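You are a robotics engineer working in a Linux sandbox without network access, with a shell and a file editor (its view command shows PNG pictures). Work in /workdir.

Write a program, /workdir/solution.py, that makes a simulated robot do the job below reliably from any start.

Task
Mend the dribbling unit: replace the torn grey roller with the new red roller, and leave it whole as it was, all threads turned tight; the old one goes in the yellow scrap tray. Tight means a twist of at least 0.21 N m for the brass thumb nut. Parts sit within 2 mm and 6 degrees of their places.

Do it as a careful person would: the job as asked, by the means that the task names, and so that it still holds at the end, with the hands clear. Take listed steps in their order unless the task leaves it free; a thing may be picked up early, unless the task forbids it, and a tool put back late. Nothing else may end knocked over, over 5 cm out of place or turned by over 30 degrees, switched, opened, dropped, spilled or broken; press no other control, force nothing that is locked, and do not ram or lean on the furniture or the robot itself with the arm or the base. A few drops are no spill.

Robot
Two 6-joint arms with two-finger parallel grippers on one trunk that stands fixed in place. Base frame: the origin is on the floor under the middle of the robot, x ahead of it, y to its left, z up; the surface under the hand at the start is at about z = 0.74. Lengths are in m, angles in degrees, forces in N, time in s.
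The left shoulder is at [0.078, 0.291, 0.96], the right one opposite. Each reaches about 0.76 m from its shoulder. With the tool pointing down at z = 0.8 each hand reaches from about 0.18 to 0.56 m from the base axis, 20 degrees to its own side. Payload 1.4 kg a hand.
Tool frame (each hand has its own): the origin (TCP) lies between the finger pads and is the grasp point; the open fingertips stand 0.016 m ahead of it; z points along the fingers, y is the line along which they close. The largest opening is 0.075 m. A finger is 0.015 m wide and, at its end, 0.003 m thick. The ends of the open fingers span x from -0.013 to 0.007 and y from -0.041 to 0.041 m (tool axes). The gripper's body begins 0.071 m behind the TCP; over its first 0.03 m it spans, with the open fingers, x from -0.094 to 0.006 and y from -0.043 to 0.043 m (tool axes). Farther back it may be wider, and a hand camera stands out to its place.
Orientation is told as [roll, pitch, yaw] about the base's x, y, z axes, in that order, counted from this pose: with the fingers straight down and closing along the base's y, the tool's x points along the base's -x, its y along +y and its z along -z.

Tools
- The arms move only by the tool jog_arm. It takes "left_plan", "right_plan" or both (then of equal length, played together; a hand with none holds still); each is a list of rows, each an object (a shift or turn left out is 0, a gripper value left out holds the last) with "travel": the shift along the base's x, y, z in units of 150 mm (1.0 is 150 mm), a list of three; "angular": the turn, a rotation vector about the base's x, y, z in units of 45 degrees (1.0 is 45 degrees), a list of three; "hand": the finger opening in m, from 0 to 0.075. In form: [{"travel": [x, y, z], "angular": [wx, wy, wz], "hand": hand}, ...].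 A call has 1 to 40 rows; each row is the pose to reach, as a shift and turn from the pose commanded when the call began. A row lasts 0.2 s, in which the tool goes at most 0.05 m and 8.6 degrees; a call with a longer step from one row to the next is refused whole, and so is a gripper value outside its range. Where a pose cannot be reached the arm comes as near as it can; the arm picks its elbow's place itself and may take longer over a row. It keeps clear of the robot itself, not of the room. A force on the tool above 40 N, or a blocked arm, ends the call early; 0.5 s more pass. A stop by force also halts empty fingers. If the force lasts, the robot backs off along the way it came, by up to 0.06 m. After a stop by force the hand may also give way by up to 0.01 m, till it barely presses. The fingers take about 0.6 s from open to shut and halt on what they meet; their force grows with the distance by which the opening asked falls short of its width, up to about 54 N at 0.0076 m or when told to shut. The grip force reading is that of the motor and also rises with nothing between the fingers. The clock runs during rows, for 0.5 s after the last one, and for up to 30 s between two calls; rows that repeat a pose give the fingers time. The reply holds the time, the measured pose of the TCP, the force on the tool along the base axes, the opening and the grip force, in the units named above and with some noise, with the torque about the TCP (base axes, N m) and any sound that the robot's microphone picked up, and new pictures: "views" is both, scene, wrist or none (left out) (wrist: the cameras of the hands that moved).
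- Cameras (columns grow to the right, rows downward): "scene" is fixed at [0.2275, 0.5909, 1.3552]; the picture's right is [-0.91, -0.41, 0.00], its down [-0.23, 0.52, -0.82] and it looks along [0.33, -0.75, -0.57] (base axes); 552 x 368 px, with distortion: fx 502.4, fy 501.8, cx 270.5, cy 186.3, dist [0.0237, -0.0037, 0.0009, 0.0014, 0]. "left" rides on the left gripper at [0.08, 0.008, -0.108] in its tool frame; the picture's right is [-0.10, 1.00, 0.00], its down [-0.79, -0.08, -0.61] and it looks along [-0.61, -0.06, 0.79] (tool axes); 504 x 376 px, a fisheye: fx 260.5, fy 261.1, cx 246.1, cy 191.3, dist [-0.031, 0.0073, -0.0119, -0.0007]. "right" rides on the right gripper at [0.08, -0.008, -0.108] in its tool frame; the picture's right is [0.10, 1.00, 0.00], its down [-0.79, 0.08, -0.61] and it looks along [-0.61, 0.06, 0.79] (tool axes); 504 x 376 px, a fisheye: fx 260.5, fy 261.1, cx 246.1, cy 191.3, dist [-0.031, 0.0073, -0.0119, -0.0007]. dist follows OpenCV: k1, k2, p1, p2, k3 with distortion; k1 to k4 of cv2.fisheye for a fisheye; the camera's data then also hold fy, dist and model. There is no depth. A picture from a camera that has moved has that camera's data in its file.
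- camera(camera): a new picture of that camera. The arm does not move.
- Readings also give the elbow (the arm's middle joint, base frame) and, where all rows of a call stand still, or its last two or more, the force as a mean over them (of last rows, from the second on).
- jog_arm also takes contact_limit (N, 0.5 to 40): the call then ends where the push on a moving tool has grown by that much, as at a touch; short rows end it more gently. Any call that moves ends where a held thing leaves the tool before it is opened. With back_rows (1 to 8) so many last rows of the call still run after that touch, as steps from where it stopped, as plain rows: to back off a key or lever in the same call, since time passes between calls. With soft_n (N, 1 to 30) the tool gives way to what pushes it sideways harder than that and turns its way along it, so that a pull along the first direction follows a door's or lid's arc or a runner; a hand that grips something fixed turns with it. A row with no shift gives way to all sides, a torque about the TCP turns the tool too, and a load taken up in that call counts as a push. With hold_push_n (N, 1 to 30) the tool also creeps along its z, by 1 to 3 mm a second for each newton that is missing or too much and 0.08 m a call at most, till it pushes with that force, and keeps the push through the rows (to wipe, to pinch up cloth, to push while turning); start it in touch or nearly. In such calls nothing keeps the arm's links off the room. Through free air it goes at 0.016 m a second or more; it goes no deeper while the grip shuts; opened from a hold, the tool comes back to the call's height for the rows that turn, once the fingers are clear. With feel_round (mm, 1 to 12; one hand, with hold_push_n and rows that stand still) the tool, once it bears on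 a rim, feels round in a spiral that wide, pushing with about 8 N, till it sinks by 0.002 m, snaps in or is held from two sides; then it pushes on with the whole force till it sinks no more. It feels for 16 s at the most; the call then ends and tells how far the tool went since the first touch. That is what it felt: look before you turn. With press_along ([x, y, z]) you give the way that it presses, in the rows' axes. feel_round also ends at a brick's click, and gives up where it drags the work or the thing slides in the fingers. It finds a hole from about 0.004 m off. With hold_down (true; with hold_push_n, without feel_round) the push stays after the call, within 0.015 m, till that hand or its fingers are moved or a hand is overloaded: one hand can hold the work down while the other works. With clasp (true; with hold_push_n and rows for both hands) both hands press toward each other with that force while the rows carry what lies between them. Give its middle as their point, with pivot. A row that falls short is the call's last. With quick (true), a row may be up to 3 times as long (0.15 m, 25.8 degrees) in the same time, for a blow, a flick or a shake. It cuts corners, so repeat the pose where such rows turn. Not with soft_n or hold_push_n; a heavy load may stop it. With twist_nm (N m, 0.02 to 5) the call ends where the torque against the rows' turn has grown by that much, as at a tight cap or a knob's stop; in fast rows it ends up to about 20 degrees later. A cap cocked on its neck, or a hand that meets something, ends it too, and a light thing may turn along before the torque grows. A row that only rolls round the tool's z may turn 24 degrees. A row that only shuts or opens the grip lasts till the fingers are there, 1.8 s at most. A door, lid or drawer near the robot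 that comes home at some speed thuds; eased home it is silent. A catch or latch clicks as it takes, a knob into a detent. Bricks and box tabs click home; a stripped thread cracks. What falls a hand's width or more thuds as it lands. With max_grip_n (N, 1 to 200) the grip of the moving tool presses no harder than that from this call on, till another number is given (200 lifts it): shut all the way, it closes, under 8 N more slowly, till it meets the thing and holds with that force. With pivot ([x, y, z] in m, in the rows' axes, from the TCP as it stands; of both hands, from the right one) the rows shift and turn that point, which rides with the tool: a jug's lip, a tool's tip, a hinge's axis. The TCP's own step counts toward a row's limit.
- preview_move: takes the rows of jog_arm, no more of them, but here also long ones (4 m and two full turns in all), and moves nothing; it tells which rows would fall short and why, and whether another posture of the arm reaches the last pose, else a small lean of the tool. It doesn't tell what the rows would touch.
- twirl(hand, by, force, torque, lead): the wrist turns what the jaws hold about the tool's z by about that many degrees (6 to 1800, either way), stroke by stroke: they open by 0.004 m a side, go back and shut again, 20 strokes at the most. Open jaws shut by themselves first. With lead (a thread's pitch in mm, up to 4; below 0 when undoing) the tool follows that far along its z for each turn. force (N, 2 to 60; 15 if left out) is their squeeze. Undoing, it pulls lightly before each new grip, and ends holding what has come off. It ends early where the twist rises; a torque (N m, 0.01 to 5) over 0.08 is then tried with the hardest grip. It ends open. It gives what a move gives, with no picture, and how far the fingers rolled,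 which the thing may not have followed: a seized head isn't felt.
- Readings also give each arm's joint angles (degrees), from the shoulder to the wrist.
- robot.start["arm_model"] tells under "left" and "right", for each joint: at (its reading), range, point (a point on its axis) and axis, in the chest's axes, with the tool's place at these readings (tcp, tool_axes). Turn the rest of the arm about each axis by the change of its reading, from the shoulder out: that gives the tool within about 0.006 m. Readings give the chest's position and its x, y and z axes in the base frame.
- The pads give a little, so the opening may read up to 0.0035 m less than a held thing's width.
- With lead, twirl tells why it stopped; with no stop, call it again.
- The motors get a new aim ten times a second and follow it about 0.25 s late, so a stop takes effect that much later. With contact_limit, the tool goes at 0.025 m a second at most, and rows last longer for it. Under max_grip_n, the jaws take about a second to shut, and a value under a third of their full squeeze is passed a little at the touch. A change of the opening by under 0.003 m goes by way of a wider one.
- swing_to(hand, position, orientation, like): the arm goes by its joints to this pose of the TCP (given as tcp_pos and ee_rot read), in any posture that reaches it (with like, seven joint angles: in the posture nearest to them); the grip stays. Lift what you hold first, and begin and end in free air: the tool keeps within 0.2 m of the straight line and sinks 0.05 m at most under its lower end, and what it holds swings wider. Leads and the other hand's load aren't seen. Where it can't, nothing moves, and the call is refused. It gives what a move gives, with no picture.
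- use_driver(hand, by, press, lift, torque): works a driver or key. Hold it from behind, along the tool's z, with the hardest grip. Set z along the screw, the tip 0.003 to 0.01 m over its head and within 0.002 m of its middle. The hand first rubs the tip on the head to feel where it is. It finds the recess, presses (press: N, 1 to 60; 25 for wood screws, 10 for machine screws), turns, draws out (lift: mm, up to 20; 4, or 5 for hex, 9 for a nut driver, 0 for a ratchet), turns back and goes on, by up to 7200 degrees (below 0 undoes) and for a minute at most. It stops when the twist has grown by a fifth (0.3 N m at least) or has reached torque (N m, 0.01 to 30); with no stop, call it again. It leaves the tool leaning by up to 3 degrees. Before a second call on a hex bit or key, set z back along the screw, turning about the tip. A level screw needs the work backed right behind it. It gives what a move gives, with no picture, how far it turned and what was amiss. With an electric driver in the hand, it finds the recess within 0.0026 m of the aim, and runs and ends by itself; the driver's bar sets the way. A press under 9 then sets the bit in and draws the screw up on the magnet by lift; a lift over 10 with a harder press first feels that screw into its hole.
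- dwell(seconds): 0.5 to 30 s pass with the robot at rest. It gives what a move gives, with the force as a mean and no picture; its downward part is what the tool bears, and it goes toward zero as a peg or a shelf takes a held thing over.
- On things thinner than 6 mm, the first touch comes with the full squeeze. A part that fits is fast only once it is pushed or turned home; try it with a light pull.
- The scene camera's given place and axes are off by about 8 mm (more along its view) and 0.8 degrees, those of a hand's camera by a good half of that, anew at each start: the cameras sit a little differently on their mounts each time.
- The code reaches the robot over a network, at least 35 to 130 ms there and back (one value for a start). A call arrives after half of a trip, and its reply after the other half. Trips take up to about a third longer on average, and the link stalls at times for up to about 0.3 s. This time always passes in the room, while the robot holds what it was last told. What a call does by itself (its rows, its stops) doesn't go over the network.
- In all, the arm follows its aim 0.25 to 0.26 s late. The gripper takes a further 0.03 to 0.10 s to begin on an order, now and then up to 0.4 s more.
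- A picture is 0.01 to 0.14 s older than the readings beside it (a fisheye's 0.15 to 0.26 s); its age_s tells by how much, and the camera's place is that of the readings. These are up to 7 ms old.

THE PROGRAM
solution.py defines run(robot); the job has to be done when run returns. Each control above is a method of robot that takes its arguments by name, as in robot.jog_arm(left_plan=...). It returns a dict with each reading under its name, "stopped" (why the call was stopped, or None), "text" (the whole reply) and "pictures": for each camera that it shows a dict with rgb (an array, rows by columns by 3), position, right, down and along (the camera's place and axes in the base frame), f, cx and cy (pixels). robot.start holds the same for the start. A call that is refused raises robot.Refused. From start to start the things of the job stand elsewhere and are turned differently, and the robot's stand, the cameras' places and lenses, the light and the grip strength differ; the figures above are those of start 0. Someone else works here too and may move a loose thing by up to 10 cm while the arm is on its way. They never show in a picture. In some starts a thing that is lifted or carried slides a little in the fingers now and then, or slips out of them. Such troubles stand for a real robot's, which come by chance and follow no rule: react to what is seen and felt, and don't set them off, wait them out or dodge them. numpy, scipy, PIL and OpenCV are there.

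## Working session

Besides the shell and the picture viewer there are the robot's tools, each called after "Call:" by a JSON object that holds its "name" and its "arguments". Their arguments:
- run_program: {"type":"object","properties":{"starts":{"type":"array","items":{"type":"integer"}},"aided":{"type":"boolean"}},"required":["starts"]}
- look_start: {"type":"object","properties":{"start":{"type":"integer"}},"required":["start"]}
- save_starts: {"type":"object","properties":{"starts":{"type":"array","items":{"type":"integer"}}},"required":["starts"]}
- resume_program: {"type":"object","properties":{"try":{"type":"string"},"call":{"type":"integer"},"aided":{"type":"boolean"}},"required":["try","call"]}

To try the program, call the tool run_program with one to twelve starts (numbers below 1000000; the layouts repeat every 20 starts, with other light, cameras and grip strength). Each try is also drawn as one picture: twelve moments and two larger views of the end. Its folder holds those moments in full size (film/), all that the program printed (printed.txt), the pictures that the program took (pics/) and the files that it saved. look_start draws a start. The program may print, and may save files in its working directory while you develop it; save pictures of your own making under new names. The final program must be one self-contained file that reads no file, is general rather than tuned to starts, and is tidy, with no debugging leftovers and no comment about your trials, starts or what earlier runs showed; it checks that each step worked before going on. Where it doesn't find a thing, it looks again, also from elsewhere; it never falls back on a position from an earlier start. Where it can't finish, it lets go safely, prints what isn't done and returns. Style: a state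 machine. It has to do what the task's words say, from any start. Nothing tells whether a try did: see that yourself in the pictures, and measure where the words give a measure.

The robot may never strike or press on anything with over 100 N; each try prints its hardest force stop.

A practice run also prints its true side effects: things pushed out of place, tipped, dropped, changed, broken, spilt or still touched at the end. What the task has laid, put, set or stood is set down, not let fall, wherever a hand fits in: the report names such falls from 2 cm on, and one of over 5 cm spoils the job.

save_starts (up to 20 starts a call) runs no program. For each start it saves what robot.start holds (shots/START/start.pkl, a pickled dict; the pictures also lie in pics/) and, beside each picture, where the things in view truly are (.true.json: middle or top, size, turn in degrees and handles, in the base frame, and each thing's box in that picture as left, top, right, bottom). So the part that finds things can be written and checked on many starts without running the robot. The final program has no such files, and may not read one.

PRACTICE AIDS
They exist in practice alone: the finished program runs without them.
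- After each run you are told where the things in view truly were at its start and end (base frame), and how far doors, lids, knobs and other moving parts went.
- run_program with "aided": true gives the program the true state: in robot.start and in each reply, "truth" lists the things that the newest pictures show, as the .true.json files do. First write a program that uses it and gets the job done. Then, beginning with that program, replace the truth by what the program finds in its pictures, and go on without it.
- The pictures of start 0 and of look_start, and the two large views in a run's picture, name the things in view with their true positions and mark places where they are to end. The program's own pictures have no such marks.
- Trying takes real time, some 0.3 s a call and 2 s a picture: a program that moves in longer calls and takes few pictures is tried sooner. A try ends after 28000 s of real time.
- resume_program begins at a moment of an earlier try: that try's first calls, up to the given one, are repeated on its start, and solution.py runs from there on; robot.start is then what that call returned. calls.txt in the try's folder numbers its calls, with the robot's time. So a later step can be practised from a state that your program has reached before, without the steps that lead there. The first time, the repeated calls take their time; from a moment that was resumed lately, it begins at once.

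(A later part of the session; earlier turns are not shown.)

```bash
cd /workdir && wc -l src/*.py dev/*.py && cat dev/mk.sh && cat src/a_geo.py src/b_model.py
```

```text
   106 src/a_geo.py
   144 src/b_model.py
   174 src/c_parts.py
   222 src/d_vis.py
   240 src/e_arm.py
   153 src/f_find.py
   237 src/g_bench.py
   255 src/h_carry.py
   281 src/i_job.py
     9 dev/an2.py
    26 dev/an4.py
    32 dev/ba.py
    35 dev/ba0.py
    26 dev/ba1.py
    12 dev/ba2.py
    32 dev/ba3.py
    26 dev/ba4.py
    41 dev/ba5.py
    27 dev/base.py
    16 dev/cam.py
    14 dev/crop.py
    27 dev/dbg.py
    11 dev/dbg2.py
    33 dev/drop_lib.py
    42 dev/dry.py
    32 dev/fall.py
    33 dev/kin.py
    36 dev/lib.py
    13 dev/mont.py
     9 dev/p1.py
    62 dev/p10.py
    28 dev/p11.py
    45 dev/p12.py
    20 dev/p13.py
    31 dev/p14.py
    29 dev/p15.py
    23 dev/p16.py
    13 dev/p17.py
     8 dev/p2.py
    10 dev/p3.py
    10 dev/p4.py
    18 dev/p5.py
    26 dev/p6.py
    22 dev/p7.py
    34 dev/p8.py
    20 dev/p9.py
    20 dev/q1.py
    16 dev/q10.py
    12 dev/q11.py
     4 dev/q12.py
    26 dev/q13.py
     7 dev/q14.py
    12 dev/q2.py
     7 dev/q3.py
    12 dev/q4.py
     6 dev/q5.py
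     6 dev/q6.py
    16 dev/q7.py
     8 dev/q8.py
     7 dev/q9.py
    24 dev/s1.py
    23 dev/s2.py
     6 dev/s3.py
    19 dev/s4.py
    28 dev/t2.py
    19 dev/t3.py
    13 dev/t4.py
    14 dev/tlib.py
    96 dev/trace.py
     5 dev/x_nut.py
    12 dev/x_photo.py
  3161 total
#!/bin/bash
cd /workdir; cat src/[a-z]_*.py > solution.py
for f in "$@"; do cat dev/$f >> solution.py; done
python3 -c "import ast;ast.parse(open('/workdir/solution.py').read())"
"""Mend the dribbling unit: swap the torn grey roller for the new red one.

The wrist cameras fit edge models of the unit and its parts to every picture, which gives the
hand's true place whatever the joint readings say. A state machine takes the unit apart, swaps
the roller, puts the unit together again and checks each step by sight or by touch.
"""
import itertools
from collections import Counter
from dataclasses import dataclass, replace
from enum import Enum
from functools import cache, cached_property

import cv2
import numpy as np
from scipy import ndimage
from scipy.spatial import ConvexHull
from scipy.spatial.transform import Rotation

MM = 0.001
TABLE_Z = 0.74
X, Y, Z = np.eye(3)
FINGERS_DOWN = np.diag([-1.0, 1.0, -1.0])


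# ---------------------------------------------------------------------------------- geometry

def vec(*millimetres):
    return np.array(millimetres, float) * MM


def norm(v):
    return float(np.linalg.norm(v))


def unit_vector(v):
    return v / (np.linalg.norm(v, axis=-1, keepdims=True) + 1e-12)


def wrap(degrees):
    return (degrees + 180) % 360 - 180


def turn(rotvec):
    return cv2.Rodrigues(np.array(rotvec, float))[0]


def rotvec_of(matrix):
    return cv2.Rodrigues(np.array(matrix))[0][:, 0]


def pose(position=(0, 0, 0), rotation=np.eye(3)):
    result = np.eye(4)
    result[:3, :3], result[:3, 3] = rotation, position
    return result


def inverse(frame):
    return pose(-frame[:3, :3].T @ frame[:3, 3], frame[:3, :3].T)


def apply(frame, points):
    return points @ frame[:3, :3].T + frame[:3, 3]


def upright(position, yaw=0.0):
    return pose(position, turn(Z * np.radians(yaw)))


def yaw_of(frame):
    return float(np.degrees(np.arctan2(-frame[0, 1], frame[1, 1])))


def shifted(frame, shift):
    return pose(frame[:3, 3] + shift, frame[:3, :3])


def nudged(frame, twist, about=None):
    """The frame turned by twist[3:] about a point (its origin by default), then shifted."""
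    about = frame[:3, 3] if about is None else about
    rotation = turn(twist[3:])
    return pose(about + twist[:3] + rotation @ (frame[:3, 3] - about), rotation @ frame[:3, :3])


def difference(goal, frame):
    """The twist by which nudged() takes the frame to the goal."""
    return np.r_[goal[:3, 3] - frame[:3, 3], rotvec_of(goal[:3, :3] @ frame[:3, :3].T)]


def gap(first, second):
    """One length for how far two poses lie apart; a radian counts as 0.1 m."""
    return norm(difference(first, second) * [1, 1, 1, 0.1, 0.1, 0.1])


def spun(axis, degrees):
    return pose(rotation=turn(axis * np.radians(degrees)))


def tilt_of(frame):
    return float(np.degrees(np.arccos(np.clip(frame[2, 2], -1, 1))))


def tool_at(point, yaw, lean, pinch=np.zeros(3)):
    """The tool with the given point of it at a place, leaning forward from fingers down."""
    axes = turn(Z * np.radians(yaw)) @ turn(-Y * np.radians(lean)) @ FINGERS_DOWN
    return pose(point - axes @ pinch, axes)


# ------------------------------------------------------------------------------ shape models

NOTHING, STEEL, DARK, GREY, BLUE, BRASS, RED, WHITE, HOLE, FINGER = range(10)
EDGE_STEP = 1.5 * MM


class Solid:
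    """A convex body bounded by planes and, if it is a cylinder, by its round wall."""

    def __init__(self, planes, colour, ridges=(), axis=None, centre=None, radius=None, span=None):
        self.planes, self.colour, self.ridges = np.array(planes, float), colour, ridges
        self.axis, self.centre, self.radius, self.span = axis, centre, radius, span

    def radial(self, vectors):
        return vectors - (vectors @ self.axis)[..., None] * self.axis

    def distance(self, points):
        """How far the points lie outside the body, at the least."""
        outside = (points @ self.planes[:, :3].T + self.planes[:, 3]).max(axis=1)
        if self.axis is None:
            return outside
        return np.maximum(outside, np.linalg.norm(self.radial(points - self.centre), axis=1) - self.radius)

    def hit(self, eye, rays):
        """How far each ray goes before it enters the body; infinite if it misses."""
        slope = rays @ self.planes[:, :3].T
        reach = -(self.planes[:, :3] @ eye + self.planes[:, 3]) / np.where(slope == 0, 1e-12, slope)
        enter = np.where(slope < 0, reach, -np.inf).max(axis=1)
        leave = np.where(slope >= 0, reach, np.inf).min(axis=1)
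        if self.axis is not None:
            start, across = self.radial(eye - self.centre), self.radial(rays)
            a, b = (across ** 2).sum(axis=1) + 1e-12, across @ start
            square = b * b - a * (start @ start - self.radius ** 2)
            root = np.sqrt(np.maximum(square, 0))
            enter = np.where(square > 0, np.maximum(enter, (-b - root) / a), np.inf)
            leave = np.minimum(leave, (-b + root) / a)
        return np.where((enter < leave) & (enter > 0), enter, np.inf)

    def edges(self):
        """Points on the edges, with the outward normals of the two faces that meet there."""
        if self.axis is not None:
            first = np.roll(self.axis, 1)
            angles = np.linspace(0, 2 * np.pi, max(12, int(6.3 * self.radius / EDGE_STEP)), False)
            out = np.outer(np.cos(angles), first) + np.outer(np.sin(angles), np.cross(self.axis, first))
            for end, sign in zip(self.span, (-1, 1)):
                yield (self.centre + end * self.axis + self.radius * out, out,
                       np.tile(sign * self.axis, (len(out), 1)))
        for start, end, first, second in self.ridges:
            points = points_along(start, end)
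            yield points, np.tile(first, (len(points), 1)), np.tile(second, (len(points), 1))

    def outline(self, eye):
        """The two lines along which a cylinder's wall turns out of sight."""
        toward = self.radial(eye - self.centre)
        cosine = min(self.radius / norm(toward), 1.0)
        toward = unit_vector(toward)
        for sign in (-1, 1):
            out = cosine * toward + sign * np.sqrt(1 - cosine ** 2) * np.cross(self.axis, toward)
            yield points_along(*(self.centre + self.radius * out + end * self.axis for end in self.span))


def points_along(start, end):
    count = max(1, int(norm(end - start) / EDGE_STEP - 0.37))
    return start + np.outer((np.arange(count) + 1) / (count + 1), end - start)


def hull(colour, corners):
    corners = np.array(corners, float) * MM
    skin, faces = ConvexHull(corners), {}
    for triangle, plane in zip(skin.simplices, skin.equations):
        for pair in itertools.combinations(sorted(triangle), 2):
            faces.setdefault(pair, []).append(plane[:3])
    ridges = [(corners[i], corners[j], first, second)
              for (i, j), (first, second) in sorted(faces.items()) if first @ second < 0.9]
    return Solid(np.unique(skin.equations.round(9), axis=0), colour, ridges)


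def box(colour, xs, ys, zs):
    return hull(colour, list(itertools.product(xs, ys, zs)))


def cylinder(colour, axis, centre, radius, span):
    span = np.sort(span) * MM
    planes = [np.r_[-axis, span[0]], np.r_[axis, -span[1]]]
    return Solid(planes, colour, (), axis, vec(*centre), radius * MM, span)


class Shape:
    """A rigid thing made of solids; the blinds only hide what lies behind them."""

    def __init__(self, solids, blinds=()):
        self.solids, self.bodies = list(solids), list(solids) + list(blinds)
        points, tangents = [np.zeros((0, 3))], [np.zeros((0, 3))]
        for solid in self.solids:
            for spots, first, second in solid.edges():
                corner, left, right = (self.colour_at(spots + 0.3 * MM * way)
                                       for way in (first + second, first - second, second - first))
                flush = (corner == NOTHING) & ((left == solid.colour) | (right == solid.colour))
                buried = (left != NOTHING) & (right != NOTHING)
                crease = (corner == solid.colour) & ~buried
                keep = ~(flush | buried | crease)
                points.append(spots[keep])
                tangents.append(unit_vector(np.cross(first, second))[keep])
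        self.points, self.tangents = np.vstack(points), np.vstack(tangents)
        self.middle = (self.points.min(axis=0) + self.points.max(axis=0)) / 2

    def colour_at(self, points):
        colours = np.full(len(points), NOTHING)
        for solid in self.solids:
            colours[solid.distance(points) <= 0] = solid.colour
        return colours

    def distance(self, points):
        return np.min([solid.distance(points) for solid in self.bodies], axis=0)

    def edge_points(self, eye):
        points, tangents = [self.points], [self.tangents]
        for solid in self.solids:
            if solid.axis is not None:
                for line in solid.outline(eye):
                    points.append(line)
                    tangents.append(np.tile(solid.axis, (len(line), 1)))
        return np.vstack(points), np.vstack(tangents)


def cast(scene, rays):
    """Distance and colour of what each ray from the camera meets first."""
    depth, colours = np.full(len(rays), np.inf), np.full(len(rays), NOTHING)
    for shape, frame in scene:
        eye, local = inverse(frame)[:3, 3], rays @ frame[:3, :3]
        for solid in shape.bodies:
            reach = solid.hit(eye, local)
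            nearer = reach < depth
            depth[nearer], colours[nearer] = reach[nearer], solid.colour
    return depth, colours


def placed(pieces, frame):
    return [(shape, frame @ seat) for shape, seat in pieces]


def distance_to(scene, points):
    return np.min([shape.distance(apply(inverse(frame), points)) for shape, frame in scene], axis=0)
```

```bash
cd /workdir && cat src/c_parts.py
```

```text
# ------------------------------------------------------------------------------------- parts

# The unit's frame lies on the table under the middle of its plate: y runs along the roller away
# from the gear, x from the roller toward the studs. Sizes in the shapes are in millimetres.
SIDES = (-1, 1)
ROLLER_SEAT, BRIDGE_SEAT = pose(vec(-14, 0, 38)), pose(vec(17, 0, 46))
NUT_SEATS = {side: pose(vec(17, 52 * side, 56)) for side in SIDES}


def cheek(side):
    across = (47 * side, 59 * side)
    return [box(STEEL, (-30, -22.6), across, (7, 45.7)), box(STEEL, (-5.4, 30), across, (7, 45.7)),
            box(STEEL, (-26, 0), across, (7, 29.5)), box(STEEL, (-26, 0), (56 * side, 59 * side), (20, 45.7)),
            cylinder(WHITE, Z, (17, 52 * side, 0), 2.9, (44, 70.8))]


def roller(colour):
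    return Shape([cylinder(colour, Y, (0, 0, 0), 12.7, (-34.3, 34.3)), cylinder(WHITE, Y, (0, 0, 0), 13, (-44, -37.7)),
                  cylinder(WHITE, Y, (0, 0, 0), 1.8, (-50, 50))]
                 + [cylinder(STEEL, Y, (0, 0, 0), 7.7, (48.8 * side, 54.2 * side)) for side in SIDES])


def tray_walls(side):
    corners = [(flare, wall, end, z) for flare, z in ((0, 0), (4, 35)) for wall in (0, 3) for end in SIDES]
    return [hull(BRASS, [(side * (56 + flare - wall), end * (81 + flare), z) for flare, wall, end, z in corners]),
            hull(BRASS, [(end * (56 + flare), side * (81 + flare - wall), z) for flare, wall, end, z in corners])]


RIG = Shape(
    [box(DARK, (-48, 48), (-85, 85), (0, 7)), box(BRASS, (-1, 12), (-35, -22), (6, 32.5))] + cheek(-1) + cheek(1)
    + [cylinder(WHITE, Z, (41 * end, 78 * side, 0), 1.9, (6, 7.8)) for end in SIDES for side in SIDES],
    [cylinder(STEEL, Y, (5, 0, 24), 8, (-46, 6)), box(DARK, (-20, -8), (39, 47), (7, 28))])
BRIDGE = Shape(
    [box(BLUE, (-12, 12), (-60, 60), (0, 9.7)), box(BLUE, (-7.5, 7.5), (-25.5, 25.5), (9, 21.4))]
    + [box(BLUE, (-43.8, -11), (46.2 * side, 60 * side), (0, 9.7)) for side in SIDES]
    + [cylinder(HOLE, Z, (0, 52 * side, 0), 3.3, (5, 10.05)) for side in SIDES])
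NUT = Shape([cylinder(BRASS, Z, (0, 0, 0), 13.75, (5.5, 14.2)), cylinder(BRASS, Z, (0, 0, 0), 6.5, (0, 6)),
             cylinder(HOLE, Z, (0, 0, 0), 2.9, (-0.35, 14.55))])
OLD_ROLLER, NEW_ROLLER = roller(GREY), roller(RED)
TRAY = Shape([box(BRASS, (-56, 56), (-81, 81), (0, 4))] + [wall for side in SIDES for wall in tray_walls(side)])
WHOLE_UNIT = ([(RIG, np.eye(4)), (BRIDGE, BRIDGE_SEAT), (OLD_ROLLER, ROLLER_SEAT)]
              + [(NUT, seat) for seat in NUT_SEATS.values()])

FINGER_TIP = [(6.3, 0, 16), (6.3, 2.9, 16), (-3.7, 0, 16), (-3.7, 2.9, 16)]
FINGER_NECK = [(6, 0, 3.4), (6, 5.4, 3.4), (-15, 0, 3.4), (-15, 2.9, 3.4)]
FINGER_WAIST = [(7, 0, -34), (7, 18, -34), (-55, 0, -34), (-55, 9, -34)]
FINGER_ROOT = [(8, 0, -48), (8, 25, -48), (-94, 0, -47), (-94, 26, -47)]
FINGER_BLIND = [(7, 0, -70), (7, 38, -58), (-62, 0, -70), (-40, 35, -60)]


def fingers(opening):
    def pair(corners):
        return [hull(FINGER, [(x, side * (y + opening / MM / 2), z) for x, y, z in corners]) for side in SIDES]
    return Shape(pair(FINGER_TIP + FINGER_NECK),
                 pair(FINGER_NECK + FINGER_BLIND) + [box(FINGER, (-90, 12), (-70, 70), (-100, -58))])


@cache
def hand_spheres(opening):
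    """Centres and radii of balls that stand for the hand, and which of them are the fingertips."""
    sections = np.array([FINGER_TIP, FINGER_NECK, FINGER_WAIST, FINGER_ROOT], float)
    sections = np.concatenate([sections, (sections[:, :2] + sections[:, 2:]) / 2], axis=1)
    finger = np.vstack([sections[3:].reshape(-1, 3)] + [np.linspace(lower, upper, count, False).reshape(-1, 3)
                                                        for lower, upper, count in zip(sections, sections[1:], (2, 5, 2))])
    finger[:, 1] += opening / MM / 2
    body = list(itertools.product((-94, -60, -25, 6), (-43, -15, 15, 43), (-62, -101)))
    wrist = [(85 * np.cos(angle) - 44, 85 * np.sin(angle), -136) for angle in np.radians(range(0, 360, 45))]
    centres = np.vstack([finger, finger * [1, -1, 1], body, wrist, [(89, 0, -120)]])
    return centres * MM, np.r_[np.zeros(len(centres) - 1), 19] * MM, centres[:, 2] > -35


@dataclass(frozen=True, eq=False)
class Grasp:
    """A pose of the tool on a part, its drawback, and how far the way there slants along the fingers."""
    tool: np.ndarray
    cost: float = 0.0
    slant: float = 0.0

    def way_out(self, frame):
        return unit_vector((1 - self.slant) * Z - self.slant * frame[:3, :3] @ self.tool[:3, 2])


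def on_nut(yaw, lean=30, shallow=0):
    return tool_at(vec(0, 0, 9.5), yaw, lean, vec(0.5, 0, 11 + shallow))


def on_bridge(yaw, lean):
    return tool_at(vec(0, 0, 18.5), yaw, lean, vec(0.5, 0, 11))


def on_roller(yaw, lean, along, shallow=0):
    return tool_at(vec(0, along, 0), yaw, lean, vec(0.5, 0, 8.5 + shallow))


def attitudes(pitches, rolls):
    return [spun(Z, yaw) @ spun(X, pitch) @ spun(Y, roll) for yaw in range(0, 360, 20) for pitch in pitches for roll in rolls]


@dataclass(frozen=True, eq=False)
class Kind:
    """What a kind of thing looks like and how it is handled."""
    shape: Shape
    colour: int
    length: float            # of its coloured patch, seen from above
    top: float               # height of that patch when it lies on the table
    rest: float = 0.0        # height of its frame when it lies on the table
    width: float = 0.0       # between the pads
    opening: float = 0.0     # of the fingers as they come at it
    play: float = 0.0        # by which it may show off its seat and still be in it
    hovers: tuple = ()       # heights over its seat at which the hand stops to look
    grasps: tuple = ()       # for when it sits in the unit or on the table
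    rescues: tuple = ()      # more grasps, for when it has fallen
    turns: tuple = ()        # turns that leave it the same
    axis: tuple = None       # about which it is round
    twins: tuple = ()        # moves after which it looks much the same
    tumbles: tuple = ()      # attitudes in which to look for it when it has fallen
    yaws: tuple = ()         # at which it is laid aside
    stands: tuple = ()       # groups of rolls at which it can be set down, the best first


SLANTS = (0, 0.5, 1)
ALL_STANDS = [(0,), (-10, 10), (-20, 20), (-90, 90, -80, 80, -100, 100), (180, -165, 165)]
NUT_KIND = Kind(
    NUT, BRASS, 30 * MM, 11 * MM, width=27.5 * MM, opening=42 * MM, play=2.5 * MM, hovers=vec(29, 20, 13),
    grasps=[Grasp(on_nut(0, lean), cost) for lean, cost in ((30, 0), (15, 4))],
    rescues=[Grasp(on_nut(0, lean, shallow), shallow + slant, slant)
             for lean in range(0, 360, 10) for shallow in (0, 3) for slant in SLANTS],
    turns=[spun(Z, degrees) for degrees in range(0, 360, 30)], axis=Z, twins=[pose(vec(0, 0, 19.7)) @ spun(Y, 180)],
    tumbles=attitudes([0], range(0, 181, 30)), yaws=[0], stands=ALL_STANDS)
BRIDGE_KIND = Kind(
    BRIDGE, BLUE, 120 * MM, 10 * MM, width=51 * MM, opening=70 * MM, play=2.5 * MM, hovers=vec(45, 36, 29),
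    grasps=[Grasp(on_bridge(yaw, lean), cost) for yaw in (0, 180) for lean, cost in ((30, 0), (18, 3), (0, 6))],
    rescues=[Grasp(on_bridge(yaw, lean), slant, slant) for yaw in (0, 180) for lean in range(-110, 111, 10) for slant in SLANTS],
    turns=[np.eye(4)], tumbles=attitudes([0, -25, 25], [0, -30, 30, -60, 60, -90, 90, 180]),
    yaws=(0, -30, 30, -60, 60), stands=ALL_STANDS[:4])
OLD_KIND = Kind(
    OLD_ROLLER, GREY, 72 * MM, 15 * MM, 13 * MM, width=25.4 * MM, opening=42 * MM, play=3.5 * MM,
    hovers=vec(45, 30, 20),
    grasps=[Grasp(on_roller(yaw, *style), cost) for yaw in (-90, 90) for cost, *style in
            ((0, 25, 16), (1, 33, 16), (2, 14, 16), (4, 2, 16), (6, -15, 16), (3, 25, -16), (5, 35, -22),
             (5, 20, 18, 3), (6, 20, -18, 3))],
    rescues=[Grasp(on_roller(yaw, lean, along, shallow), shallow + slant, slant) for yaw in (-90, 90)
             for lean in range(-30, 46, 15) for along in (-26, 0, 26) for shallow in (0, 4) for slant in SLANTS],
    turns=[spun(Y, degrees) for degrees in (0, -17, 17)], axis=Y, twins=[spun(Z, 180)],
    tumbles=attitudes([0, -20, 20, -40, 40], [0]), yaws=range(0, 360, 30), stands=ALL_STANDS[:1])
NEW_KIND = replace(OLD_KIND, shape=NEW_ROLLER, colour=RED)
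TRAY_KIND = Kind(TRAY, BRASS, 180 * MM, 20 * MM)
UNIT_KIND = replace(BRIDGE_KIND, top=56 * MM)


class Part:
    """A loose thing: where it is or was last known to be, and whether that is its seat in the unit."""

    def __init__(self, name, kind, seat=None):
        self.name, self.kind, self.seat = name, kind, seat
        self.frame, self.lost, self.seated, self.tight = None, True, False, False

    def lose(self):
        self.lost, self.seated, self.tight = True, False, False

    def lies_at(self, frame):
        """Takes a pose found by sight; a round part is spun so that it is gripped from the sides."""
        if self.kind.axis is not None and tilt_of(frame) > 1:
            axis, up = self.kind.axis, frame[2, :3]
            first = np.roll(axis, 1)
            frame = frame @ pose(rotation=turn(axis * np.arctan2(up @ np.cross(axis, first), up @ first)))
        self.frame, self.lost = frame, False

    @property
    def on_table(self):
        heights = apply(self.frame, self.kind.shape.points)[:, 2] - TABLE_Z
        return heights.min() < 5 * MM and heights.max() < 35 * MM
```

```bash
cd /workdir && cat src/d_vis.py src/e_arm.py
```

```text
# ------------------------------------------------------------------------------------ vision

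def ramp(values, low, high):
    return np.clip((values - low) / (high - low), 0, 1).astype(np.float32)


def sample(image, pixels):
    pixels = pixels.astype(np.float32)
    return cv2.remap(image, pixels[..., 0], pixels[..., 1], cv2.INTER_LINEAR,
                     borderMode=cv2.BORDER_REPLICATE)


class View:
    """One picture with its lens, its colour maps and the camera's pose."""

    def __init__(self, picture):
        self.focal = np.array([picture["f"], picture["fy"]])
        self.centre = np.array([picture["cx"], picture["cy"]])
        self.dist, self.fisheye = picture["dist"], picture["model"] == "fisheye"
        axes = np.array([picture["right"], picture["down"], picture["along"]]).T
        self.camera = pose(picture["position"], Rotation.from_matrix(axes).as_matrix())
        rgb = picture["rgb"].astype(np.float32)
        top, low = rgb.max(axis=2), rgb.min(axis=2)
        grey = np.median(rgb[(top - low < 0.2 * top) & (low > 0.8 * np.percentile(low, 70))], axis=0)
        glare = ramp(rgb[..., :2].min(axis=2), 220, 240) * ramp(rgb[..., 1] - rgb[..., 2], 8, 20)
        self.rgb = rgb = rgb * (150 / grey)
        red, green, blue = cv2.split(rgb)
        total = red + green + blue + 15
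        self.light = 0.3 * red + 0.55 * green + 0.15 * blue
        self.tint = {BLUE: ramp((blue - red) / total, 0.06, 0.18),
                     BRASS: np.maximum(ramp((green - blue) / total, 0.07, 0.17) * ramp(red - green, -8, 0),
                                       glare * ramp(green - blue, 8, 20)),
                     RED: ramp((red - green) / total, 0.14, 0.26) * ramp((green - blue) / total, 0.15, 0.1)}
        self.plain = 1 - np.maximum.reduce(list(self.tint.values()))
        layers = cv2.GaussianBlur(cv2.merge([self.light, 0.4 * (red - green), 0.4 * (blue - green)]), (0, 0), 0.5)
        self.slopes = [cv2.Sobel(layers, cv2.CV_32F, dx, 1 - dx, scale=0.125) for dx in (1, 0)]
        self.level = cv2.blur(self.light, (7, 7)) + 25
        dark = ndimage.label(top < 14)[0]
        rim = np.isin(dark, dark[[0, 0, -1, -1], [0, -1, 0, -1]]) & (dark > 0)
        self.valid = cv2.erode((~rim).astype(np.float32), np.ones((7, 7)), borderValue=0)

    def stretch(self, x):
        k, square = self.dist, x * x
        if self.fisheye:
            return 1 + square * (k[0] + square * (k[1] + square * (k[2] + square * k[3])))
        return 1 + square * (k[0] + square * (k[1] + square * k[4]))

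    def pixels(self, points):
        """Where points in the camera's own axes fall in the picture."""
        radius = np.hypot(points[..., 0], points[..., 1]) + 1e-12
        x = np.minimum(np.arctan2(radius, points[..., 2]), 1.3)
        x = x if self.fisheye else np.tan(x)
        return self.centre + self.focal * points[..., :2] * (x * self.stretch(x) / radius)[..., None]

    def rays(self, pixels):
        flat = (np.asarray(pixels, float) - self.centre) / self.focal
        radius = x = np.linalg.norm(flat, axis=-1) + 1e-12
        for _ in range(8):
            x = radius / self.stretch(np.minimum(x, 1.3))
        angle = x if self.fisheye else np.arctan(x)
        return np.concatenate([flat * (np.sin(angle) / radius)[..., None], np.cos(angle)[..., None]], -1)

    def project(self, points):
        return self.pixels(apply(inverse(self.camera), points))

    def on_level(self, pixels, height):
        """Where the rays through these pixels meet a level plane."""
        rays, eye = self.rays(pixels) @ self.camera[:3, :3].T, self.camera[:3, 3]
        return eye + rays * ((height - eye[2]) / np.minimum(rays[..., 2], -1e-3))[..., None]

    def local(self, scene):
        back = inverse(self.camera)
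        return [(shape, back @ frame) for shape, frame in scene]

    def visible(self, points, scene):
        """Which of these points lie in the picture, hidden by nothing in the scene."""
        points = apply(inverse(self.camera), points)
        depth = cast(self.local(scene), unit_vector(points))[0]
        inside = sample(self.valid, self.pixels(points)[None])[0] > 0.99
        return inside & (depth > np.linalg.norm(points, axis=1) - 1.2 * MM)

    def bare_table(self, shaded=False):
        """Which pixels show the plain top of the table; where it is shaded, faint things pass for table too."""
        shade = cv2.GaussianBlur(np.log(self.light + 15), (0, 0), 1.2)
        slope = np.hypot(*(cv2.Sobel(shade, cv2.CV_32F, dx, 1 - dx, scale=0.125) for dx in (1, 0)))
        chroma = np.ptp(cv2.blur(self.rgb, (3, 3)), axis=2) / (self.light + 15)
        steepest, darkest = (0.055, 25) if shaded else (0.018, 60)
        even = (slope < steepest) & (chroma < 0.25) & (self.plain > 0.7) & (self.light > darkest) & (self.valid > 0.5)
        labels, count = ndimage.label(ndimage.binary_erosion(even, np.ones((3, 3))))
        index = np.arange(1, count + 1)
        areas, levels = ndimage.sum(even, labels, index), np.array(ndimage.median(self.light, labels, index))
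        table = index[(areas > 2500) & (levels > 70) & (levels < 1.2 * levels[np.argmax(areas)])] if count else []
        return ndimage.binary_dilation(np.isin(labels, table), iterations=2)

    @cached_property
    def dull(self):
        return (self.plain > 0.5) & (self.light < 100) & ~self.bare_table(shaded=True)

    def coloured(self, colour):
        """Which pixels have a colour."""
        return (self.dull if colour == GREY else self.tint[colour] > 0.5) & (self.valid > 0.5)

    def likeness(self, colours, others, pixels):
        """How well the picture shows each colour, given the colour across the edge."""
        tints = {colour: sample(image, pixels) for colour, image in self.tint.items()}
        result = sample(self.plain, pixels)
        result[(colours == NOTHING) | (colours == HOLE) | (others == HOLE)] = 1
        for colour, values in tints.items():
            own, beside = colours == colour, (colours == NOTHING) & (others == colour)
            own &= others != HOLE
            result[own], result[beside] = values[own], 1 - values[beside]
        return result


class Edges:
    """The visible edge points of some shapes, and the picture's edges found across each."""

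    def __init__(self, view, moving, others, reach):
        scene = moving + others
        points, tangents = [], []
        for shape, frame in moving:
            spots, along = shape.edge_points((inverse(frame) @ view.camera)[:3, 3])
            points.append(apply(frame, spots))
            tangents.append(along @ frame[:3, :3].T)
        points, tangents = np.vstack(points), np.vstack(tangents)
        pixels = view.project(points)
        along = view.project(points + 0.1 * MM * tangents) - pixels
        normals = unit_vector(along[:, ::-1] * [1, -1])
        sides = [cast(view.local(scene), view.rays(pixels + sign * normals))[1] for sign in (-1.5, 1.5)]
        keep = view.visible(points, scene) & ((sides[0] != NOTHING) | (sides[1] != NOTHING))
        fingers = (sides[0] == FINGER).astype(int) + (sides[1] == FINGER)
        keep &= fingers == (moving[0][0].solids[0].colour == FINGER)
        self.view, self.index = view, np.flatnonzero(keep)
        self.points, self.pixels, self.normals = points[keep], pixels[keep], normals[keep]
        self.sides = [side[keep] for side in sides]
        self.weights = (np.clip(np.linalg.norm(along[keep], axis=1) / 0.15, 0, 1)
                        * np.where(self.sides[0] == self.sides[1], 0.4, 1.0))
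        self.steps = np.arange(-reach - 0.5, reach + 0.75, 0.5)
        if keep.any():
            self.measure()

    def measure(self):
        view, normals = self.view, self.normals[:, None, :]
        pixels = self.pixels[:, None, :] + self.steps[None, :, None] * normals
        dx, dy = (sample(slope, pixels) for slope in view.slopes)
        across = dx * normals[..., :1] + dy * normals[..., 1:]
        slope = np.linalg.norm(across, axis=2)
        aslant = np.linalg.norm(dy * normals[..., :1] - dx * normals[..., 1:], axis=2)
        strength = np.maximum(slope - aslant, 0) / sample(view.level, pixels)
        score = strength ** 2 / (strength ** 2 + 0.035 ** 2) * sample(view.valid, pixels)
        for sign, (own, other) in zip((-1, 1), (self.sides, self.sides[::-1])):
            score *= 0.1 + 0.9 * view.likeness(own, other, pixels + 2 * sign * normals)
            darker = np.isin(own, (DARK, FINGER)) & np.isin(other, (NOTHING, WHITE)) | (own == HOLE) & (other != HOLE)
            score[darker] *= across[darker, :, 0] * sign < 0
        before, here, after = slope[:, :-2], slope[:, 1:-1], slope[:, 2:]
        self.scores = score[:, 1:-1] * ((here > before) & (here >= after))
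        self.scores *= here / (ndimage.maximum_filter1d(here, 13, axis=1) + 1e-6)
        self.steps = self.steps[1:-1]
        self.places = self.steps + 0.25 * (before - after) / np.minimum(before - 2 * here + after, -1e-6)

    def rates(self, basis, about):
        """Pixels across each edge for one unit of each motion in the basis."""
        moved = [self.points + 0.01 * (twist[:3] + np.cross(twist[3:], self.points - about)) for twist in basis]
        return ((self.view.project(np.array(moved)) - self.pixels) * self.normals).sum(axis=2).T / 0.01

    def nearest(self, expected, width):
        """The best edge near each expected place, and how much it counts."""
        worth = self.scores * np.exp(-0.5 * (np.clip(self.places - expected[:, None], -99, 99) / width) ** 2)
        rows, best = np.arange(len(worth)), worth.argmax(axis=1)
        return np.clip(self.places[rows, best], -99, 99), worth[rows, best]

    def search(self, rates, start, random):
        """The motion, of many tried, that lays most of the model's edges on the picture's."""
        spread, best = np.ones(len(start)), np.zeros(len(start))
        rows = np.arange(len(rates))[::1 + len(rates) // 400]
        gaps = self.steps[:, None] - self.steps[None, :]
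        for width in (3.0, 2.2, 1.6, 1.2, 1.0):
            table = (self.scores[rows, :, None] * np.exp(-0.5 * (gaps / width) ** 2)).max(axis=1)
            table[:, [0, -1]] = 0
            trials = best + np.r_[[0 * best], random.normal(size=(1500, len(best)))] * spread
            columns = np.clip(np.rint(2 * (trials @ rates[rows].T - self.steps[0])), 0, len(gaps) - 1)
            worth = table[np.arange(len(rows)), columns.astype(int)] @ self.weights[rows]
            worth = worth / self.weights[rows].sum() - 0.002 * ((trials + start) ** 2).sum(axis=1)
            elite = trials[np.argsort(-worth)[:30]]
            best, spread = elite[0], 1.2 * elite.std(axis=0) + 0.03
        return best


class Fit:
    """Moves shapes, within the motions of a basis of one-sigma twists, onto their edges in a view."""

    def __init__(self, view, moving, others, basis, about, reaches=(14, 7, 3, 3)):
        self.motion, self.match, self.count = np.eye(4), 0.0, 0.0
        self.amounts, self.spread = np.zeros(len(basis)), np.eye(len(basis))
        random = np.random.default_rng(0)
        for reach in reaches:
            edges = Edges(view, [(shape, self.motion @ frame) for shape, frame in moving], others, reach)
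            if len(edges.points) < 12:
                self.match = 0.0
                return
            rates = edges.rates(basis, about + self.amounts @ basis[:, :3])
            step = edges.search(rates, self.amounts, random) if reach > 4 else 0 * self.amounts
            for width in (1.8, 1.4, 1.0, 0.8, 0.8):
                places, worth = edges.nearest(rates @ step, width)
                weighted = rates.T * worth * edges.weights
                self.spread = np.linalg.inv(weighted @ rates + np.eye(len(step)))
                step = self.spread @ (weighted @ places - self.amounts)
            self.amounts = self.amounts + step
            self.motion = nudged(np.eye(4), self.amounts @ basis, about)
            self.count = float(worth @ edges.weights)
            self.match = self.count / edges.weights.sum()


def freedom(shifts, turns, frame=np.eye(4)):
    """A basis of shifts (mm) along and turns (degrees) about a frame's axes."""
    basis = np.zeros((6, 6))
    basis[:3, :3] = (frame[:3, :3] * vec(*shifts)).T
    basis[3:, 3:] = (frame[:3, :3] * np.radians(turns)).T
    return basis[np.r_[shifts, turns] != 0]

# -------------------------------------------------------------------------------------- arms

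ROW_SHIFT, ROW_TURN = 0.15, np.radians(45)
JOINTS = [0, 1, 3, 4, 5, 6]
FRICTION = np.radians([0.05, 0.25, 0.2, 0.5, 0.45, 0.45])
LAG_ROWS = np.array([0, 0, 0, 0.44, 0.44, 0.44])
LARGEST_LAG = np.r_[vec(4, 4, 4), np.radians([2, 2, 2])]
JOINT_STEP = np.radians([7, 6, 8, 6, 9, 13])


class Trouble(Exception):
    """A step did not work; the text says what."""


class Stopped(Trouble):
    """The robot ended a move early."""


class Linkage:
    """One arm's joints, from the model that the robot gives, with offsets to their readings."""

    def __init__(self, model, chest, offsets=0.0):
        self.zero = np.radians(model["at"])[JOINTS] - offsets
        self.limits = np.radians(model["range"])[JOINTS].T
        self.points = apply(chest, np.array(model["point"])[JOINTS])
        self.axes = unit_vector(np.array(model["axis"])[JOINTS] @ chest[:3, :3].T)
        self.tool = chest @ pose(model["tcp"], Rotation.from_matrix(np.array(model["tool_axes"]).T).as_matrix())

    def forward(self, angles):
        """The tool's pose, and its twist for each joint's turn."""
        rotation, shift, points, axes = np.eye(3), np.zeros(3), [], []
        for point, axis, angle in zip(self.points, self.axes, angles - self.zero):
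            points.append(rotation @ point + shift)
            axes.append(rotation @ axis)
            rotation = rotation @ turn(axis * angle)
            shift = points[-1] - rotation @ point
        tool, axes = pose(shift, rotation) @ self.tool, np.array(axes)
        return tool, np.vstack([np.cross(axes, tool[:3, 3] - points).T, axes.T])

    def solve(self, goal, angles=None):
        """Joint angles for a pose, or None where it is out of reach."""
        if angles is None:
            angles = np.radians([0, 45, 75, 45, 90, 0])
        scale = np.array([1, 1, 1, 0.2, 0.2, 0.2])
        for _ in range(20):
            tool, rates = self.forward(angles)
            error, rates = scale * difference(goal, tool), scale[:, None] * rates
            if norm(error) < 0.02 * MM:
                return angles
            step = np.linalg.solve(rates.T @ rates + 1e-5 * np.eye(6), rates.T @ error)
            angles = np.clip(angles + step * min(1, 0.5 / np.abs(step).max()), *self.limits)
            angles[2] = max(angles[2], np.radians(16))
        return None

    def ease(self, angles):
        """Degrees by which the joints stay clear of their ends and of a stretched elbow."""
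        if angles is None:
            return -90.0
        return float(np.degrees(min(np.min(angles - self.limits[0]), np.min(self.limits[1] - angles),
                                    angles[2] - np.radians(30))))


def drift_rates(frame):
    """The twists of a frame when all the room shifts along x, y, z or turns about z."""
    return np.c_[np.eye(6)[:, :3], np.r_[np.cross(Z, frame[:3, 3] - 0.5 * X), Z]]


class Hand:
    """One arm with its gripper and camera. Poses are true ones unless named read or aim."""

    def __init__(self, robot, name):
        self.robot, self.name, self.side = robot, name, 1 if name == "left" else -1
        start = robot.start
        self.model = start["arm_model"][name], pose(start["chest position"], np.array(start["chest axes"]).T)
        self.nominal = self.linkage = Linkage(*self.model)
        self.sightings, self.residuals, self.drift = [], [], np.zeros(4)
        self.note(start)
        self.aim, self.target, self.lead = self.read, self.angles, np.zeros(6)
        self.mount = inverse(self.read) @ View(start["pictures"][name]).camera

    def note(self, reply):
        def get(key):
            return np.array(reply[f"{self.name}_{key}"])
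        axes = Rotation.from_euler("xyz", get("ee_rot"), degrees=True).as_matrix() @ FINGERS_DOWN
        self.reply, self.read = reply, pose(get("tcp_pos"), axes)
        rounded = np.radians(get("joint angles"))[JOINTS]
        exact = self.nominal.solve(self.read, rounded)
        self.angles = rounded if exact is None else exact
        self.force, self.torque, self.opening = get("ft_force"), get("torque"), float(get("opening"))

    def learn(self, true_pose):
        """Takes in a pose found by sight: joint offsets explain what they can, the rest is kept."""
        self.sightings = [(angles, seen) for angles, seen in self.sightings if gap(seen, true_pose) > 0.025]
        self.sightings.append((self.angles, true_pose))
        weights = np.array([1, 1, 1, 0.2, 0.2, 0.2]) / (1.5 * MM)
        rates, errors = [np.diag(1 / np.r_[[0.03] * 6, 0.015, 0.015, 0.003, 0.04])], [np.zeros(10)]
        for angles, seen in self.sightings:
            tool, joint_rates = self.nominal.forward(angles)
            rates.append(np.c_[joint_rates, drift_rates(tool)] * weights[:, None])
            errors.append(difference(seen, tool) * weights)
        solution = np.linalg.lstsq(np.vstack(rates), np.hstack(errors), rcond=None)[0]
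        self.linkage, self.drift = Linkage(*self.model, solution[:6]), solution[6:]
        tools = [self.linkage.forward(angles)[0] for angles, _ in self.sightings]
        self.residuals = [difference(seen, tool) - drift_rates(tool) @ self.drift
                          for (_, seen), tool in zip(self.sightings, tools)]
        self.sighted = np.array(tools)

    def gaps_to_sightings(self, frame):
        apart = self.sighted - frame
        return np.sqrt((apart[:, :3, 3] ** 2).sum(axis=1) + 0.005 * (apart[:, :3, :3] ** 2).sum(axis=(1, 2)))

    def error_at(self, frame):
        """How the true pose differs from the linkage's, as seen in the poses most like this."""
        if not self.sightings:
            return np.zeros(6)
        weights = (self.gaps_to_sightings(frame) + 0.015) ** -4
        return drift_rates(frame) @ self.drift + weights @ np.array(self.residuals) / weights.sum()

    def pose_at(self, angles):
        tool = self.linkage.forward(angles)[0]
        return nudged(tool, self.error_at(tool))

    @property
    def pose(self):
        return self.pose_at(self.angles)

    @property
    def goal(self):
        return self.pose_at(self.target)

    def joints(self, goal, near=None):
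        rough = nudged(goal, -self.error_at(goal))
        return self.linkage.solve(nudged(goal, -self.error_at(rough)), near)

    def ease(self, goal):
        return self.linkage.ease(self.joints(goal))

    def chain(self, path, start=None):
        """Joint angles along closely spaced poses."""
        chain = [self.target if start is None else start]
        for goal in path:
            chain.append(self.joints(goal, chain[-1]))
            if chain[-1] is None:
                raise Trouble(f"the {self.name} hand cannot reach {goal[:3, 3].round(3)}")
        return chain

    def line(self, goal, start=None):
        """Joint angles on the straight way to a goal, the tool turning as the joints would."""
        start = self.target if start is None else start
        end = self.joints(goal)
        if end is None:
            raise Trouble(f"the {self.name} hand cannot reach {goal[:3, 3].round(3)}")
        origin, count = self.pose_at(start)[:3, 3], int(np.abs(end - start).max() / 0.08) + 1
        chain = [start]
        for share in np.arange(1, count) / count:
            swung = start + share * (end - start)
            straight = self.joints(pose(origin + share * (goal[:3, 3] - origin), self.pose_at(swung)[:3, :3]), swung)
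            chain.append(swung if straight is None else straight)
        return chain + [end]

    def rows(self, chain, step=0.03, pace=1.0):
        """A chain of joint angles cut into rows, with neither the tool nor a joint too fast."""
        places = np.array([self.linkage.forward(angles)[0][:3, 3] for angles in chain])
        costs = np.maximum((np.abs(np.diff(chain, axis=0)) / JOINT_STEP).max(axis=1) / pace,
                           np.linalg.norm(np.diff(places, axis=0), axis=1) / step)
        done = np.r_[0, np.cumsum(costs + 1e-6)]
        marks = np.linspace(0, done[-1], int(np.ceil(done[-1])) + 1)[1:]
        return list(np.array([np.interp(marks, done, column) for column in np.transpose(chain)]).T)

    def play(self, rows, opening=None, **options):
        """Sends rows of joint angles, each led by the joints' friction and lag."""
        while len(rows) > 39:
            self.play(rows[:39], opening, **options)
            rows = rows[39:]
        rows = [self.target] + list(rows)
        if norm(rows[-1] - rows[-2]) > 1e-6:
            rows.append(rows[-1])
        aim, lead, plan = self.aim, self.lead, []
        for before, angles in zip(rows, rows[1:]):
            lead = np.clip(lead + 1.5 * (angles - before), -FRICTION, FRICTION)
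            last, aim = aim, self.nominal.forward(angles + lead + LAG_ROWS * (angles - before))[0]
            twist, step = difference(aim, self.aim), difference(aim, last)
            plan.append({"travel": (twist[:3] / ROW_SHIFT).tolist(), "angular": (twist[3:] / ROW_TURN).tolist()})
            if opening is not None:
                plan[-1]["hand"] = float(opening)
            if norm(step[:3]) > 0.048 or norm(step[3:]) > np.radians(8.4):
                options["quick"] = True
        self.note(self.robot.jog_arm(**{f"{self.name}_plan": plan}, **options))
        self.aim, self.target, self.lead = aim, rows[-1], lead
        stop = self.reply["stopped"]
        short = next((key for key in self.reply if key.startswith(f"{self.name} hand")), None)
        if stop or short:
            missed = gap(self.read, aim) > 10 * MM
            self.rest()
            if stop or missed:
                raise Stopped(stop or short)

    def rest(self):
        """Commands the pose that the hand is in, after a call that has moved the command itself."""
        self.aim, self.target, self.lead = self.read, self.angles, np.zeros(6)
        position, orientation, like = (self.reply[f"{self.name}_{key}"] for key in ("tcp_pos", "ee_rot", "joint angles"))
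        try:
            self.note(self.robot.swing_to(hand=self.name, position=position, orientation=orientation, like=like))
        except self.robot.Refused:
            pass

    def move(self, goal, step=0.03, opening=None):
        self.play(self.rows(self.line(goal), step), opening)

    def creep(self, goal):
        """A slow move that aims off by as much as the hand trails its aim now."""
        self.move(nudged(goal, np.clip(difference(self.goal, self.pose), -LARGEST_LAG, LARGEST_LAG)), 0.006)

    def rise(self, height):
        self.move(shifted(self.goal, Z * height), 0.008)

    def grip(self, opening):
        self.play([self.target] * 2, opening)

    def press(self, rows, **options):
        """Lets the hand sink till it bears lightly, about 2 mm a row."""
        self.note(self.robot.jog_arm(**{f"{self.name}_plan": [{"travel": [0, 0, 0]}] * rows},
                                     hold_push_n=3, press_along=[0, 0, -1], **options))

    def look(self):
        self.note(self.robot.dwell(seconds=0.5))
        view = View(self.robot.camera(camera=self.name)["pictures"][self.name])
        view.camera = self.pose @ self.mount
        return view

    def own(self):
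        return [(fingers(self.opening), self.pose)]

    def calibrate(self, view):
        """Finds where the camera truly sits, from the fingertips in its picture."""
        tool = self.pose
        fit = Fit(view, self.own(), [], freedom((4, 4, 4), (0.1, 0.1, 0.1), tool), view.camera[:3, 3], (24, 12, 6, 3, 3))
        if fit.match > 0.6:
            self.mount = inverse(fit.motion @ tool) @ view.camera
        return fit.match > 0.6
```

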